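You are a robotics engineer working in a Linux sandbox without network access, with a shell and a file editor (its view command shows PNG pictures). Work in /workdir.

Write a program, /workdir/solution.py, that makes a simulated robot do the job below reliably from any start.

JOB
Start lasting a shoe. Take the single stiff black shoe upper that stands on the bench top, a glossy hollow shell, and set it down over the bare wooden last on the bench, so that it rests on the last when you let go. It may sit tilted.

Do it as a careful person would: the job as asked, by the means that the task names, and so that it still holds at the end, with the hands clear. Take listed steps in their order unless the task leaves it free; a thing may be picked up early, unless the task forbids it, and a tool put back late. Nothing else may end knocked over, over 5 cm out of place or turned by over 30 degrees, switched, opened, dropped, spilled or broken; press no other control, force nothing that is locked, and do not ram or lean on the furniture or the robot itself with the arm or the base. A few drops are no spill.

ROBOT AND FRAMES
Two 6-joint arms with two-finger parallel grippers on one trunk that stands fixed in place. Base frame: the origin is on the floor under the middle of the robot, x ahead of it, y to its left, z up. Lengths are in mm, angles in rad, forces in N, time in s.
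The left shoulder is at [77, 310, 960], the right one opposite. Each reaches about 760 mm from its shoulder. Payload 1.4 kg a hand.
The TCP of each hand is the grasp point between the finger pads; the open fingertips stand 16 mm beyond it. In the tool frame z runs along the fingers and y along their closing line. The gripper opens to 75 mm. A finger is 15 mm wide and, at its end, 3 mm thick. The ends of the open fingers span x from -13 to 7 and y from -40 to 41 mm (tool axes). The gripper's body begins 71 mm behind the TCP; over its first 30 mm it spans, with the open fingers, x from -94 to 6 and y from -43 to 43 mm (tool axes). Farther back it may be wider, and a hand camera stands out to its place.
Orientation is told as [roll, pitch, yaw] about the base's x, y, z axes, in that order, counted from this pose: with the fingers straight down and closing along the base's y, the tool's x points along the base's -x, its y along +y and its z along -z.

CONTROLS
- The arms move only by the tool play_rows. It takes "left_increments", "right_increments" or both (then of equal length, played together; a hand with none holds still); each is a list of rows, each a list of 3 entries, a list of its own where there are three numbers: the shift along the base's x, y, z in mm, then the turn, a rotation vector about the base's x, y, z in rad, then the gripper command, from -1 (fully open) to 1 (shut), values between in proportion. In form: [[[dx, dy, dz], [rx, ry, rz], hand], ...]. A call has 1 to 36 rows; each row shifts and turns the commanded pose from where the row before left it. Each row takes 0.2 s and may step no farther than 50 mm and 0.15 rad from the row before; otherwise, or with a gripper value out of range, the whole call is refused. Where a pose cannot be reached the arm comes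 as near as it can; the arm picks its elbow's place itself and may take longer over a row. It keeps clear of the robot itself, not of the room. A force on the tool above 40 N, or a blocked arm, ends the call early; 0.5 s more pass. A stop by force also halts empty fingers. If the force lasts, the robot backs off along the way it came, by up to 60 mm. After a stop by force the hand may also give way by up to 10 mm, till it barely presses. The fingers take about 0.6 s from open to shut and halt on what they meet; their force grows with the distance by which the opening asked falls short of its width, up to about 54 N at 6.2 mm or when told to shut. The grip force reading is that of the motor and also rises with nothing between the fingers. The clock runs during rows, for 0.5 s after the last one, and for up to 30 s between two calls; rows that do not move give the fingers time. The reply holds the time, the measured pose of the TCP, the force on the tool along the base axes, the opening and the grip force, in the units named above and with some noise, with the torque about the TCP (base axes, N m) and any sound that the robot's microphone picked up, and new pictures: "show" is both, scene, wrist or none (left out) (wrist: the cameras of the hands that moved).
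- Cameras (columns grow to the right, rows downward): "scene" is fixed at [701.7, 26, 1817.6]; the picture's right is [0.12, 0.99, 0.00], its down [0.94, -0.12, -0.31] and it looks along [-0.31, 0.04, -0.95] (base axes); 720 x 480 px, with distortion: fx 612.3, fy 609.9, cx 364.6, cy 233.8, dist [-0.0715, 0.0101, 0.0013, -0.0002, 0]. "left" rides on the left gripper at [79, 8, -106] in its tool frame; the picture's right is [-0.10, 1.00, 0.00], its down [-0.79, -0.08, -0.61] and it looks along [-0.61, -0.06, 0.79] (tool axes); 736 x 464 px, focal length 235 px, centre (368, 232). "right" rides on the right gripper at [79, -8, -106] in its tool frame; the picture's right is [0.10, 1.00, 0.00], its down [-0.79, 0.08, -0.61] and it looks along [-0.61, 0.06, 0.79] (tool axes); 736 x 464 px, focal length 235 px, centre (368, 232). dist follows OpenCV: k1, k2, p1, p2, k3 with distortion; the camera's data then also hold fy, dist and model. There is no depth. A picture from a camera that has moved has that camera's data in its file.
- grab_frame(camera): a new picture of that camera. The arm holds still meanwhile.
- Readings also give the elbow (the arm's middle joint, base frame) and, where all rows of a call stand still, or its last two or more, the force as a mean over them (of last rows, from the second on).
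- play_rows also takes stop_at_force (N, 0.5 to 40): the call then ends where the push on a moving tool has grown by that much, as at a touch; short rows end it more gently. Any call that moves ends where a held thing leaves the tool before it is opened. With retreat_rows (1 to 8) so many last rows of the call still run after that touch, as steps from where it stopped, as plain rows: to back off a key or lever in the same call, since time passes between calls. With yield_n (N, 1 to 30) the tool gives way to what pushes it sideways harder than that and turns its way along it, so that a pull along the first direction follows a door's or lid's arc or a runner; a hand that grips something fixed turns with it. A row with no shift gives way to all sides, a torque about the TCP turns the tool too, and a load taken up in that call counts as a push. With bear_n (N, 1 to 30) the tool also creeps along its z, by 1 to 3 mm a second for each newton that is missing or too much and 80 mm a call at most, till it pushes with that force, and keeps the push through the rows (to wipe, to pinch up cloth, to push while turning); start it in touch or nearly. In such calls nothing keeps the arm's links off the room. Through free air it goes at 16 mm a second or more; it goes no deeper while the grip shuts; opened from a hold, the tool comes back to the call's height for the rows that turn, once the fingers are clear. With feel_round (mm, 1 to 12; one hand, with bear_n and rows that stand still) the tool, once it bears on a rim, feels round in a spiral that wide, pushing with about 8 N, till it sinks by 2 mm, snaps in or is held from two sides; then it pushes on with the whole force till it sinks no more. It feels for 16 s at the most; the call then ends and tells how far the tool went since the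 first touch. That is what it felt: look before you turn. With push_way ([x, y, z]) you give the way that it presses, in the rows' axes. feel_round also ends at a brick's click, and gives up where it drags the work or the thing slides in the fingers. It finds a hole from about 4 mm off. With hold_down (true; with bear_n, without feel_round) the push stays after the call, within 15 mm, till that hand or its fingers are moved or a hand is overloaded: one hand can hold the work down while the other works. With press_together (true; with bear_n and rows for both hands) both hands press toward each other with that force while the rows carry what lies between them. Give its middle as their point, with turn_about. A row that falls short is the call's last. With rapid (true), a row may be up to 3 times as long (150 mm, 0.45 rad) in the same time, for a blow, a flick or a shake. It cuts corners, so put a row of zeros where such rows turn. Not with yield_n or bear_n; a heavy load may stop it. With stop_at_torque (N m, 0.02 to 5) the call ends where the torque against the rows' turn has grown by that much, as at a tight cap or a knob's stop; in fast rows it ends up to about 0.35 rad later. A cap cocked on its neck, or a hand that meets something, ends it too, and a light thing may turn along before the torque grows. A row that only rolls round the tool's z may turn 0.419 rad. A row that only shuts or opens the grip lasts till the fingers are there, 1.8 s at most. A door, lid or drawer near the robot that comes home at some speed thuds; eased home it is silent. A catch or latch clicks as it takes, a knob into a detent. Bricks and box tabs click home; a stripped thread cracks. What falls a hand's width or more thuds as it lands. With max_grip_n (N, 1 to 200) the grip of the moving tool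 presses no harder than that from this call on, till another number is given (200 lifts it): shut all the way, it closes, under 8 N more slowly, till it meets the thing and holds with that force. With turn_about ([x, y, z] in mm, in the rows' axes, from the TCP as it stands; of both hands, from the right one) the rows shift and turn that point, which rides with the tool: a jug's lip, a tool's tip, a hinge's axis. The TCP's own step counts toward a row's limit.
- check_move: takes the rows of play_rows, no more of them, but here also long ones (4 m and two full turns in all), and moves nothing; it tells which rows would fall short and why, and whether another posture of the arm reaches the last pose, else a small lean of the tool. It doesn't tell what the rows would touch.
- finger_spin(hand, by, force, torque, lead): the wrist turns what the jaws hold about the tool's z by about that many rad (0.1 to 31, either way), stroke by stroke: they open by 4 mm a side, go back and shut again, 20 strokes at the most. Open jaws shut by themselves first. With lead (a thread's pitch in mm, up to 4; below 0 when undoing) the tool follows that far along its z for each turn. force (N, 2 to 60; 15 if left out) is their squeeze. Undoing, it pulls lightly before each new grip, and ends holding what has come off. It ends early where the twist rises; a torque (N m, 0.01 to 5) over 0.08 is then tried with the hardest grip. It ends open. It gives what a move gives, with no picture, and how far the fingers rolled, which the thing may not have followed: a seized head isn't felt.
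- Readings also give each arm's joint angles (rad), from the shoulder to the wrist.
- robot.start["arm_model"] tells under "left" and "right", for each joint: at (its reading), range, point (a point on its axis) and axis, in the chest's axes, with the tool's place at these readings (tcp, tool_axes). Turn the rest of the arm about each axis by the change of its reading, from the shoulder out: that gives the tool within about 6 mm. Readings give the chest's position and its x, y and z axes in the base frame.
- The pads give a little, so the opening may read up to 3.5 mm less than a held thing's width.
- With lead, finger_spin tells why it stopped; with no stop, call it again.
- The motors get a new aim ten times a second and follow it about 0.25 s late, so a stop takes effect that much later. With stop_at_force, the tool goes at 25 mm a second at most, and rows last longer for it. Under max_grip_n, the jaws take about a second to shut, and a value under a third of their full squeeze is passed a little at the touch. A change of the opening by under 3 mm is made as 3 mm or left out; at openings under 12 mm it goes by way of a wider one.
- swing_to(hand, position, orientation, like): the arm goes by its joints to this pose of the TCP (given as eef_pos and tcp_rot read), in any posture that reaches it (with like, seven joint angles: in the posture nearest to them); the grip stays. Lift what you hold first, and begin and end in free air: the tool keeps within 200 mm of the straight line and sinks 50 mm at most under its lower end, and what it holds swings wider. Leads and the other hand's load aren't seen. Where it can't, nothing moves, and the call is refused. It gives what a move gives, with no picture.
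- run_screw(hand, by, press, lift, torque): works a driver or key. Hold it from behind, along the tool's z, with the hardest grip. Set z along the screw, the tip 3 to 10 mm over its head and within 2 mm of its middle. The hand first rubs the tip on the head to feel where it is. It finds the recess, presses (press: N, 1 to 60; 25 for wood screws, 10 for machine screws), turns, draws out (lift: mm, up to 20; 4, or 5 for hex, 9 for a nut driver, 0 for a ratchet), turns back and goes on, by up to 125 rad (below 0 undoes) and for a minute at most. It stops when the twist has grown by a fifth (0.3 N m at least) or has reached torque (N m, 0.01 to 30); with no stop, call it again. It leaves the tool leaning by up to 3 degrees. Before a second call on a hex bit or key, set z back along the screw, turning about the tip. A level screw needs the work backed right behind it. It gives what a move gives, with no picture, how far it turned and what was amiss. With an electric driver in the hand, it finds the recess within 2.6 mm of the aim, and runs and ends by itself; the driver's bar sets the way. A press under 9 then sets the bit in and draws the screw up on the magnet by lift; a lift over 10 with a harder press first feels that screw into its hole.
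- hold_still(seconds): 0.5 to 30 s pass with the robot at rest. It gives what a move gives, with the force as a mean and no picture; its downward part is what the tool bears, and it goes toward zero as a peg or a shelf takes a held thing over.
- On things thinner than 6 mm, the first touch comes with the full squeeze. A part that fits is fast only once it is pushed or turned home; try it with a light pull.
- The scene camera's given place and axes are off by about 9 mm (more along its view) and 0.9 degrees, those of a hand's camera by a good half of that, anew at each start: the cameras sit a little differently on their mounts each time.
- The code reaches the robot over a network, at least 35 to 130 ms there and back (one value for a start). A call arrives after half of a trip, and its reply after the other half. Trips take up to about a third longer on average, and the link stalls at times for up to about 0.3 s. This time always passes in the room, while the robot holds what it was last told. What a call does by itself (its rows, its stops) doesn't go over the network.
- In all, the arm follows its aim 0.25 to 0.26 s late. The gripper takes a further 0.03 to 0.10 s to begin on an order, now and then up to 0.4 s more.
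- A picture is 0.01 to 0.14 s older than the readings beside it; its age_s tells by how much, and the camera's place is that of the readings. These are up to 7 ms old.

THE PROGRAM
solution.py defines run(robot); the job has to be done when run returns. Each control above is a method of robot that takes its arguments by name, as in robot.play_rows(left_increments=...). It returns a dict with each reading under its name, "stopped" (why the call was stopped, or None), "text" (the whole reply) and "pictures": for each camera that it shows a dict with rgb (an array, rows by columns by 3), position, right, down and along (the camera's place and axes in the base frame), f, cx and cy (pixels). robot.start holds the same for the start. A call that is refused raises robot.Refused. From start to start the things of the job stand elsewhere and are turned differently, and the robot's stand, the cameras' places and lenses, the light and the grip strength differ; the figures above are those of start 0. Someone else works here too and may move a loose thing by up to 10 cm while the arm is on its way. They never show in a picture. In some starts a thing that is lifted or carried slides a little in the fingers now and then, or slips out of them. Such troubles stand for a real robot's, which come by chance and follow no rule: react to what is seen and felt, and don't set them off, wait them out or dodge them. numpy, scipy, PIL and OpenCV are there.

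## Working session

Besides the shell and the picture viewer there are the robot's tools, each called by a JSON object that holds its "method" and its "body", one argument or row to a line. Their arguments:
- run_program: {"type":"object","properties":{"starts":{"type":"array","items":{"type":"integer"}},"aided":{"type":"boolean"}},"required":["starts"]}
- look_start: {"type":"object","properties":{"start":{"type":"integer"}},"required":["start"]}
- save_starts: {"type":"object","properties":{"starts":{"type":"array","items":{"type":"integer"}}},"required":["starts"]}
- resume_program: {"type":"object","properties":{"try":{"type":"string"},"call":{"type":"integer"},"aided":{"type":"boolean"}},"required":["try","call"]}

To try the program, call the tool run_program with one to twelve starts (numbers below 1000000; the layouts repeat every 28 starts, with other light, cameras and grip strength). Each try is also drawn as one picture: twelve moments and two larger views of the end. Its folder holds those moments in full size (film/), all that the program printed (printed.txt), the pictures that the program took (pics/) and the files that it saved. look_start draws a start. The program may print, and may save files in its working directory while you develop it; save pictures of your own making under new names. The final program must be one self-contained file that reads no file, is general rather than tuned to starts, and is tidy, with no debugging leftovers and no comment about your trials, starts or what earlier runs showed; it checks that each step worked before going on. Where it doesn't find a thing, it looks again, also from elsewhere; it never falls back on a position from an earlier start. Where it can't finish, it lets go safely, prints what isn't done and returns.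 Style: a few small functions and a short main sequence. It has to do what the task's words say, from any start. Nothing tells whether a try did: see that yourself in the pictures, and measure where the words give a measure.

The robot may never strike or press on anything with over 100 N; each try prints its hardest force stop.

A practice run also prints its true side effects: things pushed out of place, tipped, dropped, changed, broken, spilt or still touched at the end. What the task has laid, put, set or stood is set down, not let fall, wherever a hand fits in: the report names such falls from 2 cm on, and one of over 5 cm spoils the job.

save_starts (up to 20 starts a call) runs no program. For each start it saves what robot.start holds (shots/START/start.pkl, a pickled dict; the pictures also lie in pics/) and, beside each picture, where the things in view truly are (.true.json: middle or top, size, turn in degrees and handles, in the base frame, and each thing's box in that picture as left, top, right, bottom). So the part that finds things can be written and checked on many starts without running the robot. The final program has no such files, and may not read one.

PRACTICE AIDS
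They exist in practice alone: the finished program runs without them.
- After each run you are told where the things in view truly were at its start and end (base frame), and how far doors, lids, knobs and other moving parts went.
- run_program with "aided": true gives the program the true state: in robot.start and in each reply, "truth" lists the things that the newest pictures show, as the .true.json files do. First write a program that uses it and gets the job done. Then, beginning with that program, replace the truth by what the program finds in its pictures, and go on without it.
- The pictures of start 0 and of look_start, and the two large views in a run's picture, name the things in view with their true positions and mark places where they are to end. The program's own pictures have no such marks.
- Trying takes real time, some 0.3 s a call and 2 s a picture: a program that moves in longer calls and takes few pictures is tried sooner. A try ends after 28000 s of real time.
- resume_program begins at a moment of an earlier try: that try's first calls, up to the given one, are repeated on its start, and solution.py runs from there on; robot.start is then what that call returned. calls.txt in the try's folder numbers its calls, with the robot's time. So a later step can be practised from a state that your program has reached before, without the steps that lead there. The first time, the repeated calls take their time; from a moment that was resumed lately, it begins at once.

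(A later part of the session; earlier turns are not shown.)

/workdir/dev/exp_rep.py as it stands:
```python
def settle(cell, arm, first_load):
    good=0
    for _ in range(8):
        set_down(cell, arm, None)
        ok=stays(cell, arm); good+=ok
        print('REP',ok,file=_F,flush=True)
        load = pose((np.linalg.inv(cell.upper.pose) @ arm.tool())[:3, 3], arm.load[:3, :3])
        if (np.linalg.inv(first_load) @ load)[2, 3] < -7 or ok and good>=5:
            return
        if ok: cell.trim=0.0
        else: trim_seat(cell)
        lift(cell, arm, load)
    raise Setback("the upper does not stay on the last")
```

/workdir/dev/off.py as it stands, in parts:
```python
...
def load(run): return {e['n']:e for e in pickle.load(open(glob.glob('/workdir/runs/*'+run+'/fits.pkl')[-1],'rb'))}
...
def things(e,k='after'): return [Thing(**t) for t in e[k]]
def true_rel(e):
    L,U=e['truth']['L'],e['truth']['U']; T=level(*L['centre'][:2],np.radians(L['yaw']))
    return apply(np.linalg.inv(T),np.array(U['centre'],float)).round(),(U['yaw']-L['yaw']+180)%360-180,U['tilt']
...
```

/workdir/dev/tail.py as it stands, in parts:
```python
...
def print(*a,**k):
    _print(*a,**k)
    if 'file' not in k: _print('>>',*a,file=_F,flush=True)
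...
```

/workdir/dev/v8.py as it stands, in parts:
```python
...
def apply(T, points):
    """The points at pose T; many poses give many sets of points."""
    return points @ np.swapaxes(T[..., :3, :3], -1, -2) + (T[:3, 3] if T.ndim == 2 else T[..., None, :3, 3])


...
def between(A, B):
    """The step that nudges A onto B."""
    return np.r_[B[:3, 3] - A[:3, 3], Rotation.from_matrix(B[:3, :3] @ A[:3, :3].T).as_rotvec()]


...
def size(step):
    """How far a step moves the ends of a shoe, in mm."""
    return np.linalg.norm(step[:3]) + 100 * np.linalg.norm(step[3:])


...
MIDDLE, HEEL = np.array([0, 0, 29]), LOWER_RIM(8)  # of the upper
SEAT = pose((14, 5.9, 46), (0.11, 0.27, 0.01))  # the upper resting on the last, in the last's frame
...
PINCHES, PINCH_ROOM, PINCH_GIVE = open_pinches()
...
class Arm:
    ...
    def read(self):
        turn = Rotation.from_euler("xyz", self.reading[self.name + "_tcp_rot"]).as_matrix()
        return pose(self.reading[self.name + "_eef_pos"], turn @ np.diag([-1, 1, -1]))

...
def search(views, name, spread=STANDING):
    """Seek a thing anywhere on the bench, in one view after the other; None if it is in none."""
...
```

View /workdir/runs/039_start21/film.png

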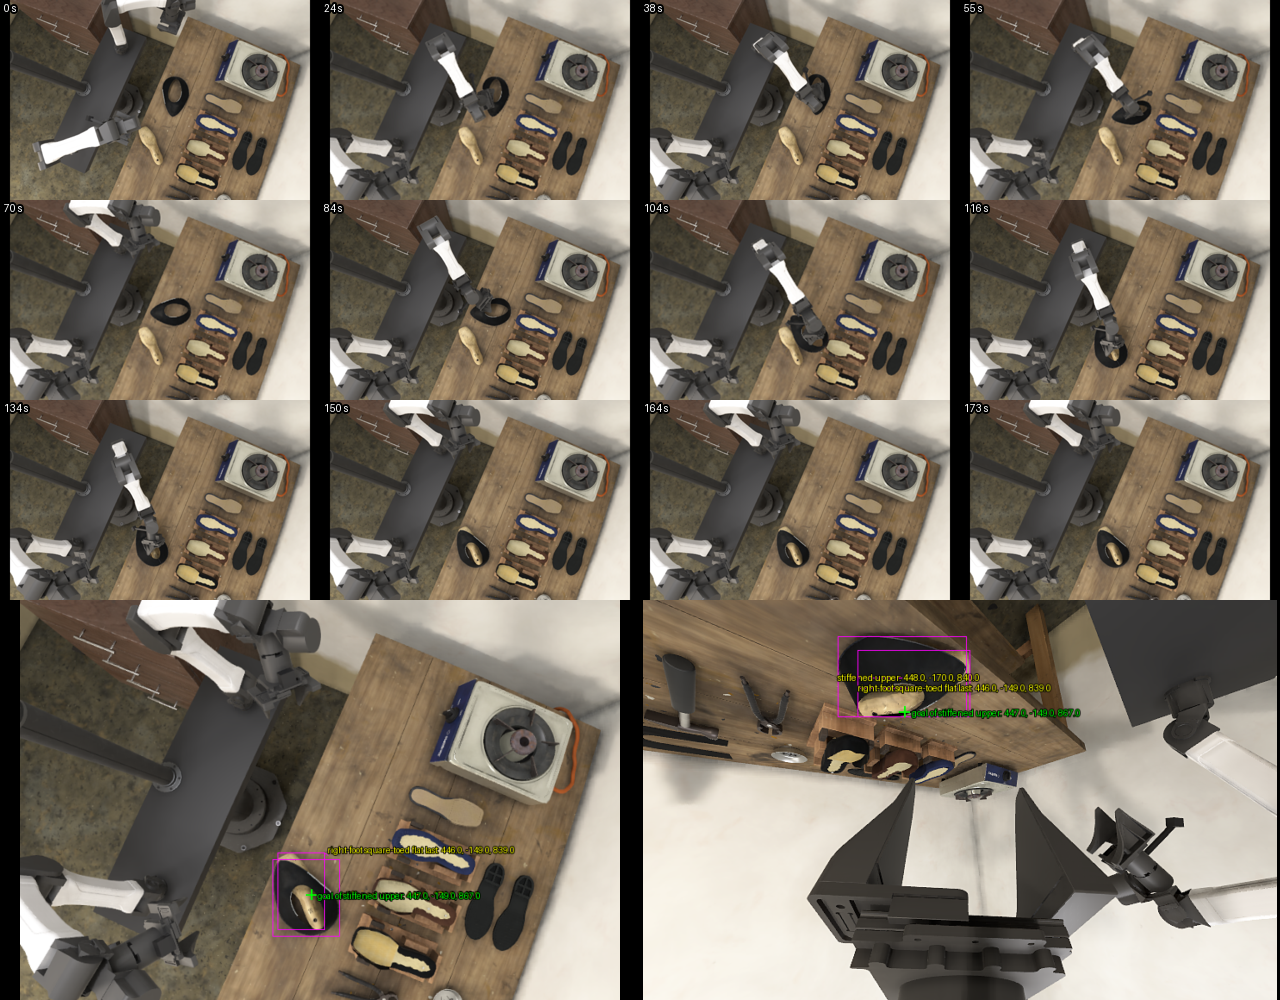

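```bash
cd /workdir/runs/039_start21 && ls . pics | head -40; grep -v grab_frame calls.txt | cut -c1-110 | sed -n 36,90p
```

```text
.:
calls.txt
film
film.png
pics
printed.txt
solution.py

pics:
000_left.json
000_left.png
000_right.json
000_right.png
000_scene.json
000_scene.png
002_left.json
002_left.png
005_right.json
005_right.png
008_scene.json
008_scene.png
009_left.json
009_left.png
010_right.json
010_right.png
016_scene.json
016_scene.png
017_left.json
017_left.png
018_right.json
018_right.png
020_scene.json
020_scene.png
021_left.json
021_left.png
022_right.json
022_right.png
029_scene.json
029_scene.png
030_left.json
80 88.0 s play_rows
81 89.7 s play_rows
82 91.1 s play_rows
83 92.5 s play_rows
84 93.9 s play_rows
88 96.9 s play_rows
89 98.7 s play_rows
93 104.1 s play_rows
97 107.9 s play_rows
101 110.7 s play_rows
102 112.8 s play_rows
103 114.6 s play_rows
104 116.4 s play_rows
108 118.7 s play_rows
109 120.3 s play_rows
113 122.1 s play_rows
114 123.3 s play_rows
115 124.7 s play_rows
116 126.0 s play_rows
120 129.0 s play_rows
121 130.2 s play_rows
122 132.2 s play_rows
123 133.4 s play_rows
127 135.4 s play_rows
131 138.1 s play_rows
135 141.5 s play_rows
136 142.9 s play_rows
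137 149.1 s play_rows
138 149.9 s play_rows
142 151.8 s play_rows
143 152.6 s play_rows
147 154.4 s play_rows
148 155.2 s play_rows
152 157.1 s play_rows
153 157.9 s play_rows
157 159.8 s play_rows
158 160.6 s play_rows
162 162.6 s play_rows
163 163.4 s play_rows
167 165.5 s play_rows
168 166.3 s play_rows
172 168.4 s play_rows
173 169.2 s play_rows
177 171.3 s play_rows
178 172.2 s play_rows
```

```bash
cd /workdir/runs/039_start21/pics && ls | grep png | sed -n '48,75p' | tr '\n' ' '; python3 - <<'EOF'
import cv2,numpy as np,glob
fs=sorted(f for f in glob.glob('*.png') if 117<=int(f[:3])<=135)
print(fs)
rows=[]
for k in range(0,len(fs),3):
    r=[]
    for f in fs[k:k+3]:
        im=cv2.imread(f); im=(255*(im/255.)**0.7).astype(np.uint8)
        if 'scene' in f: im=cv2.resize(im[130:330,230:530],(552,348))
        else: im=cv2.resize(im,(552,348))
        r.append(im)
    if len(r)==3: rows.append(np.hstack(r))
cv2.imwrite('/workdir/dev/a.png',cv2.resize(np.vstack(rows),None,fx=0.8,fy=0.8,interpolation=cv2.INTER_AREA))
EOF
```

```text
094_scene.png 095_left.png 096_right.png 099_scene.png 100_left.png 101_right.png 104_scene.png 105_left.png 106_right.png 108_scene.png 109_left.png 110_right.png 116_scene.png 117_left.png 118_right.png 121_scene.png 122_left.png 123_right.png 128_scene.png 129_left.png 130_right.png 136_scene.png 137_left.png 138_right.png 140_scene.png 141_left.png 142_right.png 144_scene.png ['117_left.png', '118_right.png', '121_scene.png', '122_left.png', '123_right.png', '128_scene.png', '129_left.png', '130_right.png']
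```

View /workdir/dev/a.png

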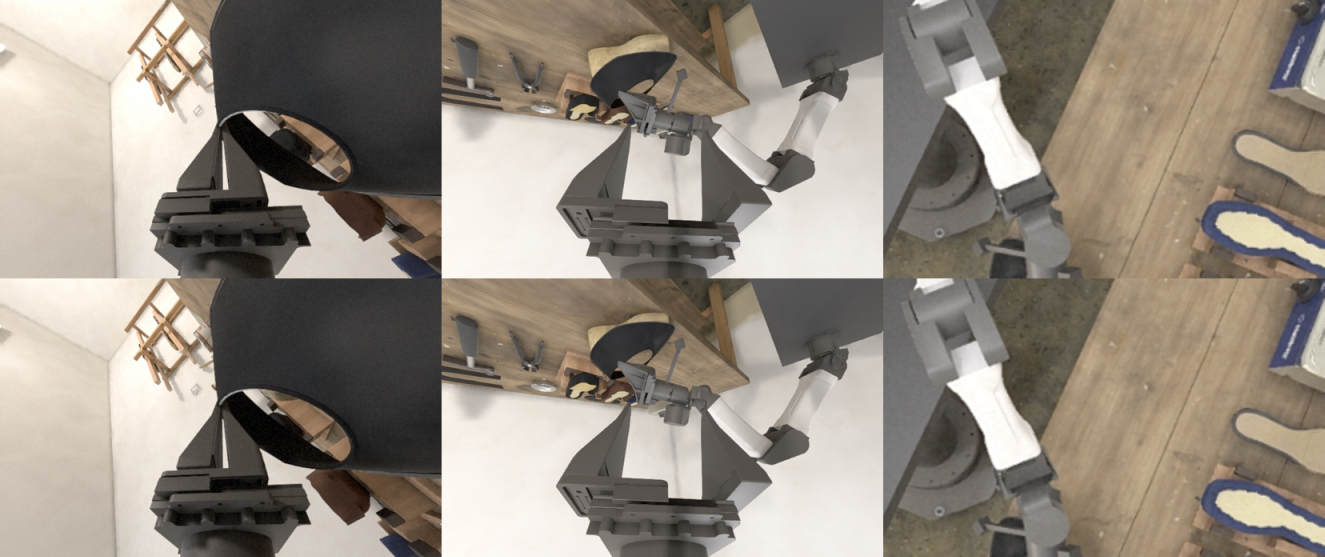

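```bash
cd /workdir/runs/039_start21/pics && python3 - <<'EOF'
import cv2,numpy as np,glob
fs=sorted(f for f in glob.glob('*.png') if 128<=int(f[:3])<=150)
print(fs)
rows=[]
for k in range(0,len(fs),3):
    r=[]
    for f in fs[k:k+3]:
        im=cv2.imread(f); im=(255*(im/255.)**0.7).astype(np.uint8)
        if 'scene' in f: im=cv2.resize(im[250:420,220:490],(552,348))
        elif 'right' in f: im=cv2.resize(im[20:230,200:533],(552,348))
        else: im=cv2.resize(im,(552,348))
        r.append(im)
    if len(r)==3: rows.append(np.hstack(r))
cv2.imwrite('/workdir/dev/a.png',cv2.resize(np.vstack(rows[:4]),None,fx=0.75,fy=0.75,interpolation=cv2.INTER_AREA))
EOF
cd /workdir/dev; cat main.py tail.py > ../solution.py
```

```text
['128_scene.png', '129_left.png', '130_right.png', '136_scene.png', '137_left.png', '138_right.png', '140_scene.png', '141_left.png', '142_right.png', '144_scene.png', '145_left.png', '146_right.png']
```

View /workdir/dev/a.png

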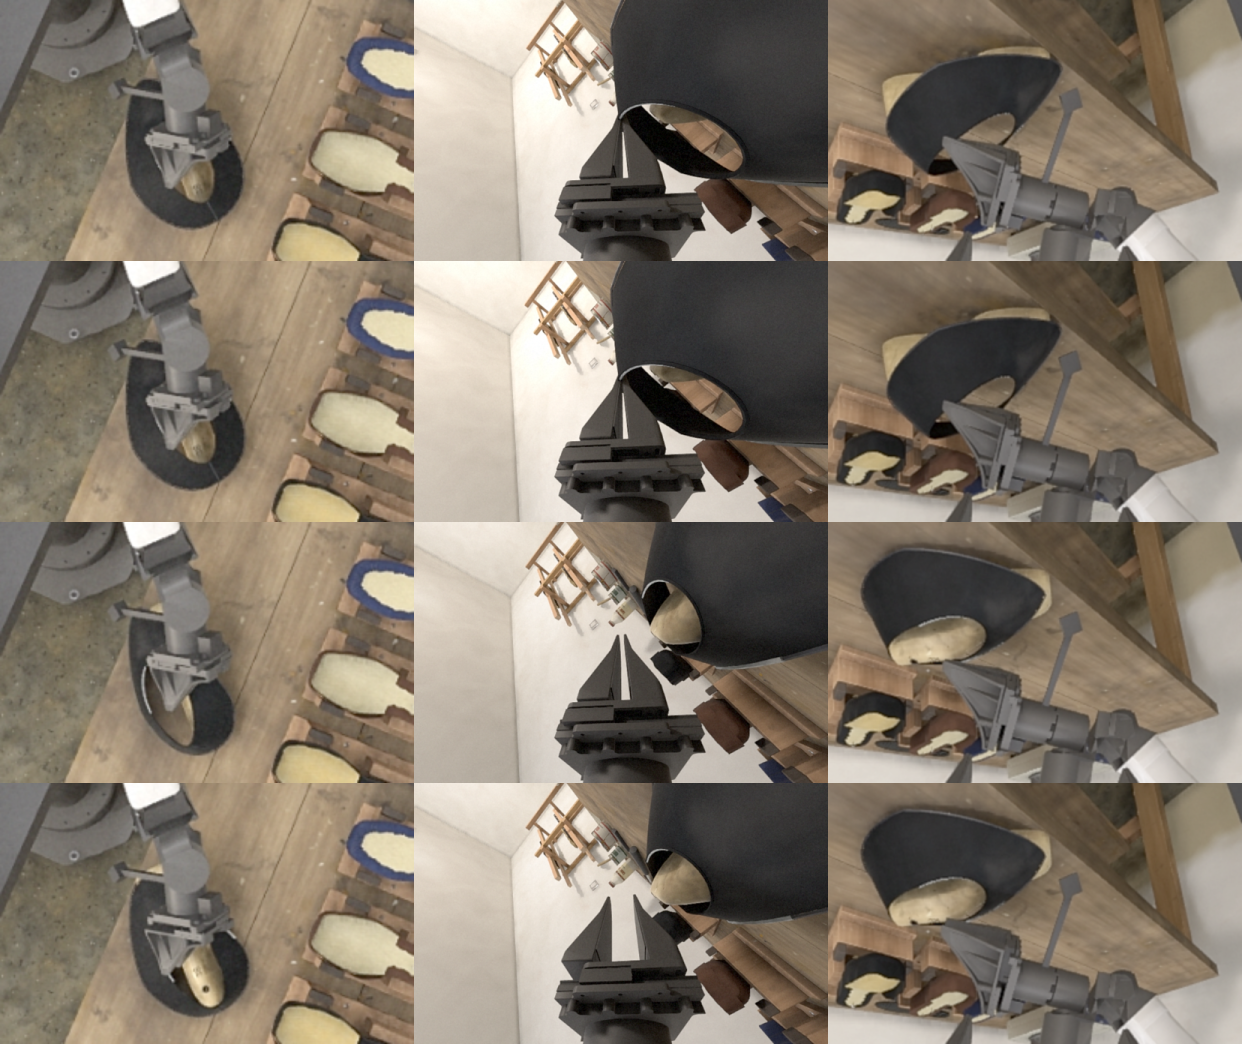

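```bash
cd /workdir/dev && cat main.py tail.py exp_rep.py > ../solution.py; cat heel2.py; cat right.py
```

```text
from off import *
import sys
def rel(e):
    U,L=things(e); return np.linalg.inv(L.pose)@U.pose
def line(T):
    e=Rotation.from_matrix(T[:3,:3]).as_euler('xyz',degrees=True); h=apply(T,LOWER_RIM(np.array([8.])))[0]
    return '(%2.0f %4.1f %2.0f|%3.0f %2.0f %4.1f)[%4.0f %4.1f %2.0f]'%(*T[:3,3],*e,*h)
def rows(args):
  for p in sorted(sum((glob.glob('/workdir/runs/%s*/fits.pkl'%a) for a in args),[])):
    E=pickle.load(open(p,'rb')); log=open(p.replace('fits.pkl','log.txt')).read().split('\n'); pin=None; info={}; n=0
    for l in log:
        if l.startswith('PLAN') and len(l.split())>2: pin=int(l.split()[2])
        if l.startswith('#'): n=int(l[1:].split('/')[0]); info[n]=[pin,None]
        if 'jaws<stays' in l: info[n][1]=float(l.split(' w ')[1].split()[0])
    E={e['n']:e for e in E}
    for n,(pin,w) in info.items():
        if w and w<8:
            k=n+1
            while k in info and info[k][1] and info[k][1]>8: k+=1
            if k in E: yield p.split('/')[-2][9:],pin,[rel(E[j]) for j in range(n,k+1)]
if __name__=='__main__':
  for name,pin,Ts in sorted(rows(sys.argv[1:]),key=lambda r:r[1]):
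    print('%6s p%-2d'%(name,pin),line(Ts[0]),line(Ts[1]),'>%d'%(len(Ts)-1),line(Ts[-1]) if len(Ts)>2 else '')
from off import *
import sys,re
def rel(e):
    U,L=things(e); return np.linalg.inv(L.pose)@U.pose
def line(T):
    e=Rotation.from_matrix(T[:3,:3]).as_euler('xyz',degrees=True)
    return '(%2.0f %4.1f %4.1f|%3.0f %2.0f %4.1f)'%(*T[:3,3],*e)
out=[]
for p in sorted(sum((glob.glob('/workdir/runs/%s*/fits.pkl'%a) for a in sys.argv[1:]),[])):
    E=pickle.load(open(p,'rb')); log=open(p.replace('fits.pkl','log.txt')).read().split('\n'); pin=None; info={}; n=0; first=0
    for l in log:
        if l.startswith('PLAN') and len(l.split())>2: pin=int(l.split()[2]); arm=l.split()[1][0]; first=0
        if l.startswith('#'): n=int(l[1:].split('/')[0]); h=re.search('hold.*',l); info[n]=[pin,None,h[0] if h else '',arm if pin is not None else '',0]
        if 'jaws<stays' in l:
            info[n][1]=float(l.split(' w ')[1].split()[0])
            if info[n][1]<8: info[n][4]=first; first+=1
    E={e['n']:e for e in E}
    for n,(pin,w,h,arm,first) in info.items():
        if w and w<8 and 13<=pin<=19 and first==0:
            k=n+1
            while k in info and info[k][1] and info[k][1]>8: k+=1
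            T=rel(E[n]); U=things(E[n])[0]
            if k in E and 4<T[1,3]<9.5:
                c=apply(T,MIDDLE); t=true_rel(E[n])[0] if E[n]['truth'] else c*np.nan
                out.append((pin,'%6s %s%d %s g%.2f dc[%3.0f %4.1f %3.0f] %s > %s >%d %s'%(p.split('/')[-2][9:],arm,pin,line(T),U.give,*(t-c),h[4:],line(rel(E[n+1])),k-n,line(rel(E[k])))))
for _,l in sorted(out): print(l)
```

{"method": "run_program", "body": {
  "starts": [21,49,77,105],
  "aided": true
}}

```text
start 21: the program ran to its end; ended at 451 s after 450 calls; force stops 0; side effects: none; picture: runs/040_start21/film.png
truly, at the start (base frame, mm): stiffened upper middle [466.0, 173.0, 829.0], turned -73.0 degrees; right-foot square-toed flat last middle [446.0, -149.0, 839.0], turned 140.0 degrees; bench stove knob middle [650.0, 508.0, 858.0], turned to 0.0 degrees (shut 0.0, open 150.0); lasting margin middle [671.0, -52.0, 901.0], its own corners [[740.0, -13.0, 887.0], [622.0, -28.0, 915.0], [622.0, -81.0, 916.0], [740.0, -80.0, 887.0]], 49% lying open; lasting margin middle [671.0, -198.0, 900.0], its own corners [[740.0, -170.0, 887.0], [622.0, -169.0, 914.0], [622.0, -222.0, 914.0], [740.0, -237.0, 887.0]], 44% lying open
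truly, at the end (base frame, mm): stiffened upper middle [425.0, -133.0, 868.0], turned 142.0 degrees; right-foot square-toed flat last middle [446.0, -149.0, 839.0], turned 140.0 degrees
truly, parts that move: bench stove knob turns from 0 (shut) to 150 (open) degrees: 0 at the start, 0 to 0 on the way, 0 at the end; heel tack slides from 0 (shut) to 10 (open) mm: 0 at the start, 0 to 0 on the way, 0 at the end; pincer handle turns from 0 (shut) to 42 (open) degrees: 10 at the start, 10 to 10 on the way, 10 at the end
The upper rests on the last.

start 49: the program ran to its end; ended at 562 s after 421 calls; force stops 0; side effects: none; picture: runs/040_start49/film.png
truly, at the start (base frame, mm): stiffened upper middle [466.0, 173.0, 829.0], turned -73.0 degrees; right-foot square-toed flat last middle [446.0, -149.0, 839.0], turned 140.0 degrees; lasting margin middle [671.0, -52.0, 901.0], its own corners [[740.0, -13.0, 887.0], [622.0, -28.0, 915.0], [622.0, -81.0, 916.0], [740.0, -81.0, 887.0]], 49% lying open; bench stove knob middle [650.0, 508.0, 858.0], turned to 0.0 degrees (shut 0.0, open 150.0); lasting margin middle [671.0, -198.0, 900.0], its own corners [[740.0, -170.0, 887.0], [622.0, -169.0, 914.0], [622.0, -222.0, 914.0], [740.0, -238.0, 887.0]], 44% lying open
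truly, at the end (base frame, mm): stiffened upper middle [428.0, -133.0, 869.0], turned 142.0 degrees; right-foot square-toed flat last middle [447.0, -150.0, 839.0], turned 140.0 degrees
truly, parts that move: bench stove knob turns from 0 (shut) to 150 (open) degrees: 0 at the start, 0 to 0 on the way, 0 at the end; heel tack slides from 0 (shut) to 10 (open) mm: 0 at the start, 0 to 0 on the way, 0 at the end; pincer handle turns from 0 (shut) to 42 (open) degrees: 10 at the start, 10 to 10 on the way, 10 at the end
Setback: the upper is not between the fingers
The upper rests on the last.

start 77: the program ran to its end; ended at 498 s after 496 calls; force stops 0; side effects: none; picture: runs/040_start77/film.png
truly, at the start (base frame, mm): stiffened upper middle [466.0, 173.0, 829.0], turned -73.0 degrees; right-foot square-toed flat last middle [446.0, -149.0, 839.0], turned 140.0 degrees; bench stove knob middle [650.0, 508.0, 858.0], turned to 0.0 degrees (shut 0.0, open 150.0); lasting margin middle [671.0, -52.0, 901.0], its own corners [[740.0, -13.0, 887.0], [622.0, -28.0, 915.0], [622.0, -81.0, 916.0], [740.0, -80.0, 887.0]], 49% lying open; lasting margin middle [671.0, -198.0, 900.0], its own corners [[740.0, -170.0, 887.0], [622.0, -169.0, 914.0], [622.0, -222.0, 914.0], [740.0, -237.0, 887.0]], 44% lying open
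truly, at the end (base frame, mm): stiffened upper middle [424.0, -129.0, 867.0], turned 143.0 degrees; right-foot square-toed flat last middle [446.0, -149.0, 839.0], turned 140.0 degrees
truly, parts that move: bench stove knob turns from 0 (shut) to 150 (open) degrees: 0 at the start, 0 to 0 on the way, 0 at the end; pincer handle turns from 0 (shut) to 42 (open) degrees: 10 at the start, 10 to 10 on the way, 10 at the end
Setback: the upper was not found
Setback: the upper is not between the fingers
The upper rests on the last.

start 105: the program ran to its end; ended at 221 s after 267 calls; force stops 0; side effects: none; picture: runs/040_start105/film.png
truly, at the start (base frame, mm): stiffened upper middle [466.0, 173.0, 829.0], turned -73.0 degrees; right-foot square-toed flat last middle [446.0, -149.0, 839.0], turned 140.0 degrees; lasting margin middle [671.0, -52.0, 901.0], its own corners [[740.0, -13.0, 887.0], [622.0, -28.0, 915.0], [622.0, -81.0, 916.0], [740.0, -81.0, 887.0]], 49% lying open; bench stove knob middle [650.0, 508.0, 858.0], turned to 0.0 degrees (shut 0.0, open 150.0); lasting margin middle [671.0, -198.0, 900.0], its own corners [[740.0, -170.0, 887.0], [622.0, -169.0, 914.0], [622.0, -222.0, 914.0], [740.0, -238.0, 887.0]], 44% lying open
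truly, at the end (base frame, mm): stiffened upper middle [447.0, -169.0, 840.0], turned 146.0 degrees; right-foot square-toed flat last middle [446.0, -149.0, 839.0], turned 140.0 degrees
truly, parts that move: bench stove knob turns from 0 (shut) to 150 (open) degrees: 0 at the start, 0 to 0 on the way, 0 at the end; pincer handle turns from 0 (shut) to 42 (open) degrees: 10 at the start, 10 to 10 on the way, 10 at the end
Setback: no pinch is within reach
Setback: no pinch is within reach
Setback: no pinch is within reach
Setback: no pinch is within reach
Setback: no pinch is within reach
Setback: no pinch is within reach
Setback: no pinch is within reach
Setback: no pinch is within reach
Not done: the upper lies askew over the last.
```

```bash
cd /workdir/dev && cat off.py | head -40; cat > rel2.py <<'EOF'
from off import *
import sys,re
def rel(e):
    U,L=things(e); return np.linalg.inv(L.pose)@U.pose
def line(T):
    e=Rotation.from_matrix(T[:3,:3]).as_euler('xyz',degrees=True)
    return '(%2.0f %4.1f %4.1f|%3.0f %2.0f %4.1f)'%(*T[:3,3],*e)
def rows(args):
  for p in sorted(sum((glob.glob('/workdir/runs/%s*/fits.pkl'%a) for a in args),[])):
    E=pickle.load(open(p,'rb')); log=open(p.replace('fits.pkl','log.txt')).read().split('\n'); pin=None; info={}; n=0; first=0
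    for l in log:
        if l.startswith('PLAN') and len(l.split())>2: pin=int(l.split()[2]); arm=l.split()[1][0]; first=0
        if l.startswith('#'): n=int(l[1:].split('/')[0]); h=re.search('hold.*',l); info[n]=[pin,None,h[0] if h else '',arm if pin is not None else '',0]
        if 'jaws<stays' in l:
            info[n][1]=float(l.split(' w ')[1].split()[0])
            if info[n][1]<8: info[n][4]=first; first+=1
    E={e['n']:e for e in E}
    for n,(pin,w,h,arm,first) in info.items():
        if w and w<8:
            k=n+1
            while k in info and info[k][1] and info[k][1]>8: k+=1
            if k in E and n in E and n+1 in E: yield p.split('/')[-2],arm,pin,first,h,[E[j] for j in range(n,k+1) if j in E]
if __name__=='__main__':
  for name,arm,pin,first,h,Es in rows(sys.argv[1:]):
    T=rel(Es[0]); U=things(Es[0])[0]; c=apply(T,MIDDLE); t=true_rel(Es[0])[0] if Es[0]['truth'] else c*np.nan
    print('%6s %s%d/%d %s g%.2f t[%3.0f %4.1f %3.0f] dc[%2.0f %4.1f] %s > %s >%d %s'%(name[9:],arm,pin,first,line(T),U.give,*t,*(t-c)[:2],h[4:],line(rel(Es[1])),len(Es)-1,line(rel(Es[-1])) if len(Es)>2 else ''))
EOF
python3 rel2.py 040
```

```text
import pickle,glob,cv2,numpy as np, main as M
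from main import *
def fmt(T): return '(%.0f %.0f %.0f|%.0f %.0f %.0f)'%(*T[:3,3],*Rotation.from_matrix(T[:3,:3]).as_euler('xyz',degrees=True))
def load(run): return {e['n']:e for e in pickle.load(open(glob.glob('/workdir/runs/*'+run+'/fits.pkl')[-1],'rb'))}
def views(e):
    out=[]
    for d in e['views']:
        v=View.__new__(View); v.name=d['name']; v.spread=np.repeat((5, 0.009) if v.name == "scene" else (6, 0.035), 3)
        v.focal,v.centre,v.pivot,v.mount,v.error=d['focal'],d['centre'],d['pivot'],d['mount'],d['error']
        v.rgb=cv2.imdecode(d['png'],1); v.blind=np.unpackbits(d['blind'])[:np.prod(d['shape'])].reshape(d['shape']); v.camera=nudge(v.pivot,v.error)@v.mount
        v.read_colours(d.get('wood')); out.append(v)
    return out
def things(e,k='after'): return [Thing(**t) for t in e[k]]
def true_rel(e):
    L,U=e['truth']['L'],e['truth']['U']; T=level(*L['centre'][:2],np.radians(L['yaw']))
    return apply(np.linalg.inv(T),np.array(U['centre'],float)).round(),(U['yaw']-L['yaw']+180)%360-180,U['tilt']
def overlay(view,things,dot=1):
    im=(255*(view.rgb/255.)**0.6).astype(np.uint8)
    depths={t.name:view.draw(t) for t in things}
    for t in things:
        for p in view.outline(t,depths)[1]: cv2.circle(im,tuple(int(v) for v in np.round(p)),dot,(255,0,0) if t.name=='upper' else (0,255,0),-1)
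    out=np.zeros((480,736,3),np.uint8); h,w=min(480,im.shape[0]),min(736,im.shape[1]); out[:h,:w]=im[:h,:w]
    return out
import json
class Fake:
    def __init__(s,n): s.start=pickle.load(open(f'/workdir/shots/{n}/start.pkl','rb'))
def layout(n):
    cell=Cell(Fake(n)); T=json.load(open(glob.glob(f'/workdir/shots/{n}/pics/*scene.true.json')[0]))['things']
    g=lambda k:[level(*t['centre'][:2],np.radians(t['yaw'])) for t in T if k in t['name']][0]
    cell.upper,cell.last=Thing('upper',g('stiffened')),Thing('last',g('flat last'))
    v=View('scene',cell.robot.start['pictures']['scene'],camera_pose(cell.robot.start['pictures']['scene']),np.eye(4),np.zeros(6),cell.arms.values(),None)
    cell.map_bench(v); return cell
   105 l12/0 (15  4.8 44.9|  6 15  2.2) g0.01 t[ 25  5.0  71] dc[ 2  2.8] (-3 3 -2|1 1 2) > (16  4.6 43.3|  6 16  2.3) >4 (16  4.0 43.1|  6 16  2.0)
   105 l12/1 (15  4.1 45.5|  7 15  2.3) g0.00 t[ 24  4.0  71] dc[ 1  3.0] (-4 2 -1|0 5 2) > (15  3.7 43.9|  7 16  2.4) >4 (14  2.9 43.6|  7 16  2.1)
   105 l12/2 (13  3.2 48.2|  6 16  2.4) g0.00 t[ 21  5.0  74] dc[ 0  4.7] (-6 2 -1|1 5 2) > (12  6.8 44.3| 10 15 -0.1) >2 (-11  9.5 13.8| -3 -5  5.1)
    21 l12/0 (14  4.0 45.2|  7 15  1.9) g0.02 t[ 23  5.0  72] dc[ 1  4.3] (-5 1 0|1 5 3) > (14  3.0 43.0|  2 16  1.7) >4 (14  2.7 43.2|  2 16  1.3)
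    21 l12/1 (14  2.7 45.9|  7 16  2.4) g0.02 t[ 23  6.0  73] dc[ 1  6.3] (-11 2 -3|1 6 2) > (14  2.7 42.4|  4 17  1.2) >4 (14  2.6 42.6|  4 17  0.6)
    21 l12/2 (13  4.2 47.8|  6 16  2.5) g0.01 t[ 22  8.0  74] dc[ 1  6.6] (-17 1 -4|-0 6 3) > (20 13.9 36.1|-15 18  0.4) >1 
    21 r14/0 (14  6.2 45.1|  6 15  1.4) g0.03 t[ 23  4.0  70] dc[ 2  0.8] (-5 -1 -0|-1 3 -6) > (14  5.6 44.7|  6 15  0.9) >4 (14  5.3 44.5|  6 15  1.6)
    21 r14/1 (14  6.7 46.2|  6 15  0.8) g0.01 t[ 23  5.0  71] dc[ 1  1.4] (-5 -1 -1|-1 3 -7) > (15  6.5 44.3|  6 15  0.8) >4 (15  6.3 44.4|  5 15  1.4)
    21 r14/2 (15  7.5 45.6|  7 15  1.2) g0.00 t[ 25  5.0  71] dc[ 3  0.7] (-6 -1 -1|-1 3 -6) > (15  6.9 43.3|  7 15  0.7) >4 (15  6.4 43.7|  7 15  1.2)
    21 r14/3 (15  7.5 44.8|  6 15  0.5) g0.01 t[ 25  4.0  70] dc[ 3 -0.4] (-8 -1 -3|-2 7 -6) > (15  7.5 43.5|  9 15  0.7) >4 (15  7.6 43.4|  9 15  0.8)
    21 r14/4 (15  6.4 46.0|  6 15  1.0) g0.00 t[ 26  3.0  70] dc[ 4 -0.3] (-15 -1 -6|-2 7 -6) > (16  6.5 44.3| 11 15  0.8) >4 (15  6.4 44.0| 12 15  1.4)
    49 l12/0 (14  3.3 45.4|  6 16  1.4) g0.00 t[ 22  4.0  72] dc[ 0  3.6] (-6 3 -1|0 3 1) > (15  2.9 43.0|  5 16  1.6) >4 (14  2.6 42.9|  5 17  1.3)
    49 l12/1 (14  3.4 46.3|  6 16  2.1) g0.00 t[ 22  4.0  73] dc[ 1  3.5] (-8 2 -1|-0 3 2) > (15  4.0 42.6|  2 17  1.5) >4 (14  3.2 42.2|  2 17  0.8)
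    49 l12/2 (13  3.3 46.4|  7 16  2.2) g0.01 t[ 21  3.0  74] dc[ 0  3.0] (-14 1 -1|-0 4 3) > (14  2.6 42.9|  4 17  1.6) >4 (14  1.6 42.8|  4 17  1.0)
    49 l12/3 (13  4.3 48.2|  6 16  1.8) g0.00 t[ 21  6.0  75] dc[-0  4.7] (-22 1 -2|-2 3 5) > (26 15.2 33.2|-14 21  2.3) >1 
    49 r15/0 (14  4.6 46.7|  6 16  0.6) g0.05 t[ 22  2.0  71] dc[ 0  0.6] (-0 -1 -1|-1 2 -6) > (15  4.8 45.8| 12 17  0.6) >4 (15  4.9 45.4| 13 16  1.0)
    49 r15/1 (15  7.4 47.3|  7 16  1.2) g0.00 t[ 24  4.0  71] dc[ 2 -0.1] (-4 -2 -5|-1 2 -5) > (14  7.2 45.7|  8 17  1.2) >4 (14  7.3 45.9|  8 16  1.8)
    49 r15/2 (14  6.5 47.1|  6 16  0.9) g0.01 t[ 25  3.0  71] dc[ 3 -0.4] (-3 -2 -6|-1 3 -5) > (14  5.2 45.5| 12 17  0.8) >4 (15  3.4 46.0| 12 16  1.1)
    77 l12/0 (15  4.8 45.2|  6 16  1.9) g0.00 t[ 23  5.0  70] dc[ 1  3.0] (-0 2 2|-0 1 2) > (15  4.4 44.3|  5 16  2.0) >4 (14  3.4 43.6|  5 16  1.7)
    77 l12/1 (14  2.5 48.3|  6 15  2.3) g0.00 t[ 23  5.0  75] dc[ 2  5.4] (-3 3 1|0 1 2) > (12  3.9 43.1|  6 16 -1.1) >4 (12  3.9 42.9|  6 16 -1.5)
    77 l12/2 (15  5.6 45.4|  7 16  1.6) g0.00 t[ 25  8.0  72] dc[ 2  5.5] (-8 2 -2|-0 -1 3) > (22 12.3 35.0|-15 19  0.2) >1 
    77 r14/0 (15  5.5 46.8|  7 15  0.9) g0.01 t[ 25  3.0  72] dc[ 2  0.6] (-0 -1 -0|-2 -1 -7) > (15  5.3 44.7|  9 16  0.7) >4 (15  5.4 44.8|  9 16  0.9)
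    77 r14/1 (16  6.8 45.9|  6 15  0.4) g0.01 t[ 27  3.0  71] dc[ 4 -0.7] (-3 -1 -2|-2 -0 -6) > (15  6.8 44.0|  8 16  0.1) >4 (15  7.2 43.7|  9 16  0.4)
    77 r14/2 (13  7.0 46.9|  6 16  0.5) g0.01 t[ 25  3.0  72] dc[ 4 -1.0] (-6 -0 -3|-2 0 -7) > (13  7.4 44.0|  8 15  0.4) >4 (13  7.2 43.9|  9 15  0.9)
    77 r14/3 (13  8.6 45.1|  7 15  1.3) g0.03 t[ 26  3.0  71] dc[ 5 -2.2] (-10 0 -5|-1 0 -6) > (13  8.2 43.0|  7 16  0.5) >4 (12  8.2 42.5|  7 16  0.9)
    77 r14/4 (15  7.0 45.8|  6 15  0.4) g0.02 t[ 29  2.0  72] dc[ 7 -1.8] (-12 1 -6|-2 0 -7) > (16  6.2 42.7| 13 16  0.3) >4 (16  6.4 42.1| 13 16  0.8)
```

```bash
cd /workdir/dev && cat > bias.py <<'EOF'
from rel2 import *
import collections
R=collections.defaultdict(list); O=collections.defaultdict(lambda:[0,0])
for name,arm,pin,first,h,Es in rows(['02[5-9]','03','04']):
    if not Es[0]['truth']: continue
    T=rel(Es[0]); c=apply(T,MIDDLE); t=true_rel(Es[0])[0]
    if abs(T[0,3]-14)>4 or abs(T[1,3]-6)>6: continue
    side=int(np.sign(PINCHES[pin][1,3])); lay=int(name.split('start')[1])%28
    ok=len(Es)==5 and size(between(SEAT,rel(Es[-1])))<22
    R[(side,arm,lay,pin,round(Es[0]['truth']['L']['yaw']/10)*10)].append((*(t-c)[:2],ok,t[1]))
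    O[(side,int(np.clip(t[1],-3,9)))][0]+=ok; O[(side,int(np.clip(t[1],-3,9)))][1]+=1
for k in sorted(R):
    v=np.array(R[k]); print(k,len(v),'dx %.1f dy %.1f sd %.1f ok %d'%(v[:,0].mean(),v[:,1].mean(),v[:,1].std(),v[:,2].sum()))
for k in sorted(O): print(k,O[k],end='; ')
EOF
python3 bias.py
```

```text
(-1, 'l', 0, 13, 110) 6 dx 2.4 dy 0.9 sd 0.7 ok 2
(-1, 'l', 5, 14, 70) 14 dx -1.5 dy 1.5 sd 1.5 ok 7
(-1, 'l', 5, 15, 70) 1 dx -1.6 dy -2.2 sd 0.0 ok 1
(-1, 'l', 5, 17, 70) 1 dx 1.9 dy 1.8 sd 0.0 ok 1
(-1, 'l', 5, 62, 70) 1 dx 1.0 dy -2.8 sd 0.0 ok 0
(-1, 'l', 10, 13, 130) 2 dx 0.1 dy 2.5 sd 0.7 ok 0
(-1, 'l', 12, 14, 100) 15 dx 0.9 dy 1.6 sd 1.3 ok 12
(-1, 'r', 0, 16, 100) 1 dx 2.1 dy 0.7 sd 0.0 ok 1
(-1, 'r', 0, 18, 110) 6 dx 1.0 dy 2.5 sd 0.7 ok 4
(-1, 'r', 0, 64, 100) 5 dx -2.4 dy 1.9 sd 1.5 ok 2
(-1, 'r', 0, 64, 110) 1 dx -2.6 dy -0.3 sd 0.0 ok 0
(-1, 'r', 2, 15, 110) 1 dx 1.3 dy 0.2 sd 0.0 ok 1
(-1, 'r', 2, 18, 110) 2 dx -0.2 dy 2.9 sd 0.1 ok 1
(-1, 'r', 2, 19, 110) 2 dx 1.7 dy 2.0 sd 1.0 ok 2
(-1, 'r', 2, 64, 110) 1 dx 1.2 dy -0.5 sd 0.0 ok 0
(-1, 'r', 3, 15, -180) 5 dx 4.1 dy 1.0 sd 0.7 ok 5
(-1, 'r', 5, 18, 70) 3 dx 1.9 dy 2.4 sd 0.6 ok 1
(-1, 'r', 5, 66, 70) 1 dx 2.4 dy -3.8 sd 0.0 ok 1
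(-1, 'r', 5, 67, 70) 3 dx 0.1 dy -0.3 sd 1.1 ok 2
(-1, 'r', 5, 69, 70) 1 dx 2.6 dy -0.5 sd 0.0 ok 0
(-1, 'r', 7, 13, 140) 3 dx 4.1 dy 1.6 sd 0.5 ok 1
(-1, 'r', 7, 14, 140) 12 dx 3.5 dy 1.7 sd 1.0 ok 12
(-1, 'r', 7, 15, 140) 5 dx 2.5 dy 1.7 sd 0.5 ok 4
(-1, 'r', 9, 19, 40) 2 dx 2.0 dy 1.0 sd 0.2 ok 2
(-1, 'r', 10, 14, 130) 6 dx 1.9 dy 0.7 sd 0.4 ok 6
(-1, 'r', 10, 15, 120) 1 dx -0.4 dy -0.7 sd 0.0 ok 1
(-1, 'r', 10, 15, 130) 7 dx 0.5 dy 2.2 sd 3.0 ok 2
(-1, 'r', 10, 18, 130) 5 dx 0.2 dy 1.7 sd 0.3 ok 4
(-1, 'r', 14, 13, 130) 1 dx 2.2 dy 0.2 sd 0.0 ok 1
(-1, 'r', 14, 15, 130) 1 dx 1.6 dy -1.1 sd 0.0 ok 1
(-1, 'r', 14, 18, 130) 1 dx 2.0 dy 1.5 sd 0.0 ok 1
(-1, 'r', 16, 14, -150) 13 dx 0.5 dy -0.5 sd 1.6 ok 9
(-1, 'r', 16, 15, -150) 1 dx 1.8 dy 2.8 sd 0.0 ok 1
(-1, 'r', 21, 14, 140) 10 dx 3.4 dy -0.3 sd 1.1 ok 10
(-1, 'r', 21, 15, 140) 3 dx 1.6 dy 0.0 sd 0.4 ok 3
(1, 'l', 3, 11, -180) 6 dx 2.5 dy 2.9 sd 1.0 ok 5
(1, 'l', 3, 12, -180) 2 dx 3.7 dy 3.9 sd 0.4 ok 1
(1, 'l', 21, 12, 140) 13 dx 0.9 dy 4.3 sd 1.3 ok 9
(1, 'r', 1, 3, -110) 5 dx 1.7 dy -1.2 sd 0.6 ok 5
(1, 'r', 1, 12, -110) 10 dx -0.7 dy -0.7 sd 1.4 ok 7
(1, 'r', 3, 12, -180) 4 dx 4.3 dy 1.0 sd 0.6 ok 3
(1, 'r', 4, 0, 40) 11 dx 1.2 dy -0.1 sd 1.1 ok 7
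(1, 'r', 6, 6, -80) 6 dx 2.6 dy -0.0 sd 0.6 ok 5
(1, 'r', 8, 12, -130) 6 dx 2.5 dy 2.5 sd 0.9 ok 6
(1, 'r', 11, 4, -140) 10 dx 0.5 dy 0.3 sd 1.2 ok 4
(1, 'r', 11, 10, -140) 7 dx 1.2 dy 1.9 sd 1.2 ok 6
(1, 'r', 11, 12, -140) 1 dx 2.7 dy 1.5 sd 0.0 ok 1
(1, 'r', 13, 1, 0) 8 dx -1.6 dy 0.4 sd 1.4 ok 7
(1, 'r', 13, 2, 0) 1 dx -2.8 dy 0.8 sd 0.0 ok 1
(1, 'r', 15, 11, -100) 7 dx -2.5 dy 0.3 sd 0.8 ok 4
(1, 'r', 15, 12, -100) 5 dx -2.8 dy 2.7 sd 0.4 ok 5
(1, 'r', 17, 1, -20) 6 dx -2.8 dy 1.0 sd 0.7 ok 5
(1, 'r', 17, 7, -20) 1 dx 0.7 dy 2.0 sd 0.0 ok 1
(1, 'r', 18, 0, 20) 1 dx 0.7 dy 0.5 sd 0.0 ok 1
(1, 'r', 19, 4, -100) 1 dx 1.2 dy 0.8 sd 0.0 ok 1
(1, 'r', 19, 10, -100) 1 dx 0.5 dy 0.0 sd 0.0 ok 1
(1, 'r', 19, 12, -100) 6 dx -0.4 dy 1.6 sd 1.5 ok 6
(-1, -3) [0, 1]; (-1, 0) [0, 3]; (-1, 1) [np.int64(3), 8]; (-1, 2) [np.int64(9), 13]; (-1, 3) [np.int64(16), 23]; (-1, 4) [np.int64(26), 28]; (-1, 5) [np.int64(24), 26]; (-1, 6) [np.int64(17), 21]; (-1, 7) [np.int64(4), 8]; (-1, 8) [np.int64(1), 6]; (-1, 9) [np.int64(1), 6]; (1, -3) [0, 1]; (1, -2) [np.int64(1), 2]; (1, -1) [np.int64(2), 3]; (1, 0) [np.int64(9), 14]; (1, 1) [np.int64(10), 12]; (1, 2) [np.int64(21), 22]; (1, 3) [np.int64(14), 17]; (1, 4) [np.int64(15), 17]; (1, 5) [np.int64(14), 17]; (1, 6) [np.int64(4), 6]; (1, 7) [np.int64(1), 2]; (1, 8) [0, 3]; (1, 9) [0, 2]; 
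```

```bash
cd /workdir/dev && grep -A1 -E '^#(1[3-9]|2[0-9]|3[0-4])/' ../runs/040_start21/log.txt | grep -v '^--' | sed -E 's/ U\([^)]*\)//; s/ last .*//; s/ d[0-9]+\/[0-9]+//' | paste - - | cut -c1-210
```

```text
#13/75 pick n1 0s g0.00 rel(121 -191 2|-0 -0 66) c[121, -191, 31] 0.91 s694/694 l610/665 r570/638 | 0.95 s534/566 l0/0 r644/658	      TRUE c[122, -187, 29] dyaw 66 tilt 0
#14/79 pick n1 0s g0.00 rel(122 -191 2|-0 -0 66) c[121, -191, 31] 0.91 s487/487 l531/555 r261/298 | 0.97 s547/566 l0/0 r611/635	      TRUE c[122, -187, 29] dyaw 66 tilt 0
#15/87 pick n1 0s g0.00 rel(121 -191 2|-0 -0 67) c[121, -191, 31] 0.98 s342/353 l489/496 r288/288 | 0.94 s536/566 l0/0 r595/637	      TRUE c[122, -187, 29] dyaw 66 tilt 0
#16/92 lift n1 0s g0.03 rel(119 -187 32|1 -1 67) c[118, -188, 62] 0.95 s339/363 l451/451 r277/277 | 0.99 s566/566 l0/0 r627/637 hold(-4 1 1|1 1 3)	      TRUE c[119, -186, 58] dyaw 66 tilt 1
#17/96 carry n1 0s g0.00 rel(33 -114 96|-0 0 21) c[33, -114, 125] 0.88 s373/373 l389/457 r369/384 | 0.94 s387/401 l80/87 r594/637 hold(-4 2 0|2 2 3)	      TRUE c[36, -112, 122] dyaw 20 tilt 1
#18/100 carry n1 0s g0.00 rel(12 6 91|0 3 5) c[13, 7, 120] 0.90 s350/360 l430/486 r514/556 | 0.93 s0/0 l49/61 r344/357 hold(-6 2 -1|1 6 2)	      TRUE c[14, 10, 118] dyaw 5 tilt 4
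#19/107 set_down n1 0s g0.01 rel(14 6 81|6 15 2) c[22, 3, 109] 0.86 s407/418 l391/474 r553/609 | 0.91 s0/0 l39/52 r354/366 hold(-7 3 -1|1 5 2)	      TRUE c[23, 8, 108] dyaw 2 tilt 17
#20/112 set_down n1 0s g0.02 rel(14 3 57|7 15 1) c[22, 0, 85] 0.91 s395/407 l429/482 r535/561 | 0.83 s0/0 l65/98 r274/274 hold(-7 2 -0|1 5 2)	      TRUE c[23, 6, 84] dyaw 2 tilt 18
#21/119 set_down n2 0s g0.02 rel(14 4 45|7 15 2) c[22, 1, 74] 0.96 s413/413 l460/478 r545/573 | 0.72 s0/0 l48/105 r199/199 hold(-5 1 0|1 5 3)	      TRUE c[23, 5, 72] dyaw 3 tilt 17
#22/123 stays n2 0s g0.00 rel(14 3 43|2 16 2) c[22, 2, 71] 0.97 s408/408 l473/487 r573/594 | 0.78 s0/0 l82/132 r126/126	      TRUE c[23, 7, 70] dyaw 3 tilt 17
#23/127 stays n2 0s g0.00 rel(14 3 43|2 16 2) c[22, 2, 71] 0.98 s408/408 l472/486 r576/589 | 0.79 s0/0 l83/132 r126/126	      TRUE c[23, 7, 70] dyaw 3 tilt 17
#24/131 stays n2 0s g0.00 rel(14 3 43|2 16 1) c[22, 2, 71] 0.96 s417/417 l479/501 r568/589 | 0.68 s0/0 l57/132 r114/114	      TRUE c[23, 7, 70] dyaw 3 tilt 17
#25/135 stays n2 0s g0.00 rel(14 3 43|2 16 1) c[22, 2, 71] 0.97 s408/408 l490/497 r568/589 | 0.73 s0/0 l73/137 r114/114	      TRUE c[23, 7, 70] dyaw 3 tilt 17
#26/140 lift n1 0s g0.00 rel(13 8 69|6 16 2) c[21, 5, 97] 0.91 s419/419 l457/512 r577/634 | 0.82 s0/0 l63/99 r321/347 hold(-11 2 -3|1 6 2)	      TRUE c[22, 11, 95] dyaw 3 tilt 17
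#27/144 set_down n1 0s g0.00 rel(12 5 81|6 16 3) c[20, 2, 109] 0.87 s419/419 l439/521 r575/627 | 0.92 s0/0 l76/91 r354/366 hold(-12 3 -3|2 6 2)	      TRUE c[21, 9, 107] dyaw 3 tilt 18
#28/149 set_down n1 0s g0.01 rel(15 4 53|7 15 1) c[23, 1, 81] 0.92 s418/418 l504/516 r578/635 | 0.87 s0/0 l112/144 r245/245 hold(-11 2 -3|1 6 2)	      TRUE c[25, 8, 80] dyaw 3 tilt 17
#29/156 set_down n2 0s g0.01 rel(13 2 46|7 16 2) c[21, -1, 74] 0.95 s417/417 l492/510 r571/607 | 0.79 s0/0 l87/135 r203/203 hold(-11 2 -3|1 5 2)	      TRUE c[22, 5, 73] dyaw 4 tilt 17
#30/163 set_down n1 0s g0.02 rel(14 3 46|7 16 2) c[22, 0, 74] 0.96 s417/417 l501/510 r563/587 | 0.85 s0/0 l100/136 r199/199 hold(-11 2 -3|1 6 2)	      TRUE c[23, 6, 73] dyaw 4 tilt 17
#31/167 stays n2 0s g0.00 rel(14 3 42|4 17 1) c[22, 1, 70] 0.96 s408/408 l500/523 r589/599 | 0.71 s0/0 l87/164 r126/126	      TRUE c[24, 7, 69] dyaw 3 tilt 17
#32/171 stays n2 0s g0.00 rel(14 3 42|4 17 1) c[22, 1, 70] 0.96 s408/408 l491/517 r583/599 | 0.73 s0/0 l98/170 r126/126	      TRUE c[24, 7, 69] dyaw 3 tilt 17
#33/175 stays n2 0s g0.00 rel(14 3 43|4 17 1) c[22, 1, 70] 0.96 s408/408 l496/522 r577/593 | 0.67 s0/0 l81/169 r139/152	      TRUE c[24, 7, 69] dyaw 3 tilt 17
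#34/179 stays n2 0s g0.00 rel(14 3 43|4 17 1) c[22, 1, 70] 0.96 s401/401 l517/541 r572/590 | 0.79 s0/0 l112/169 r151/151	      TRUE c[24, 7, 69] dyaw 3 tilt 17
```

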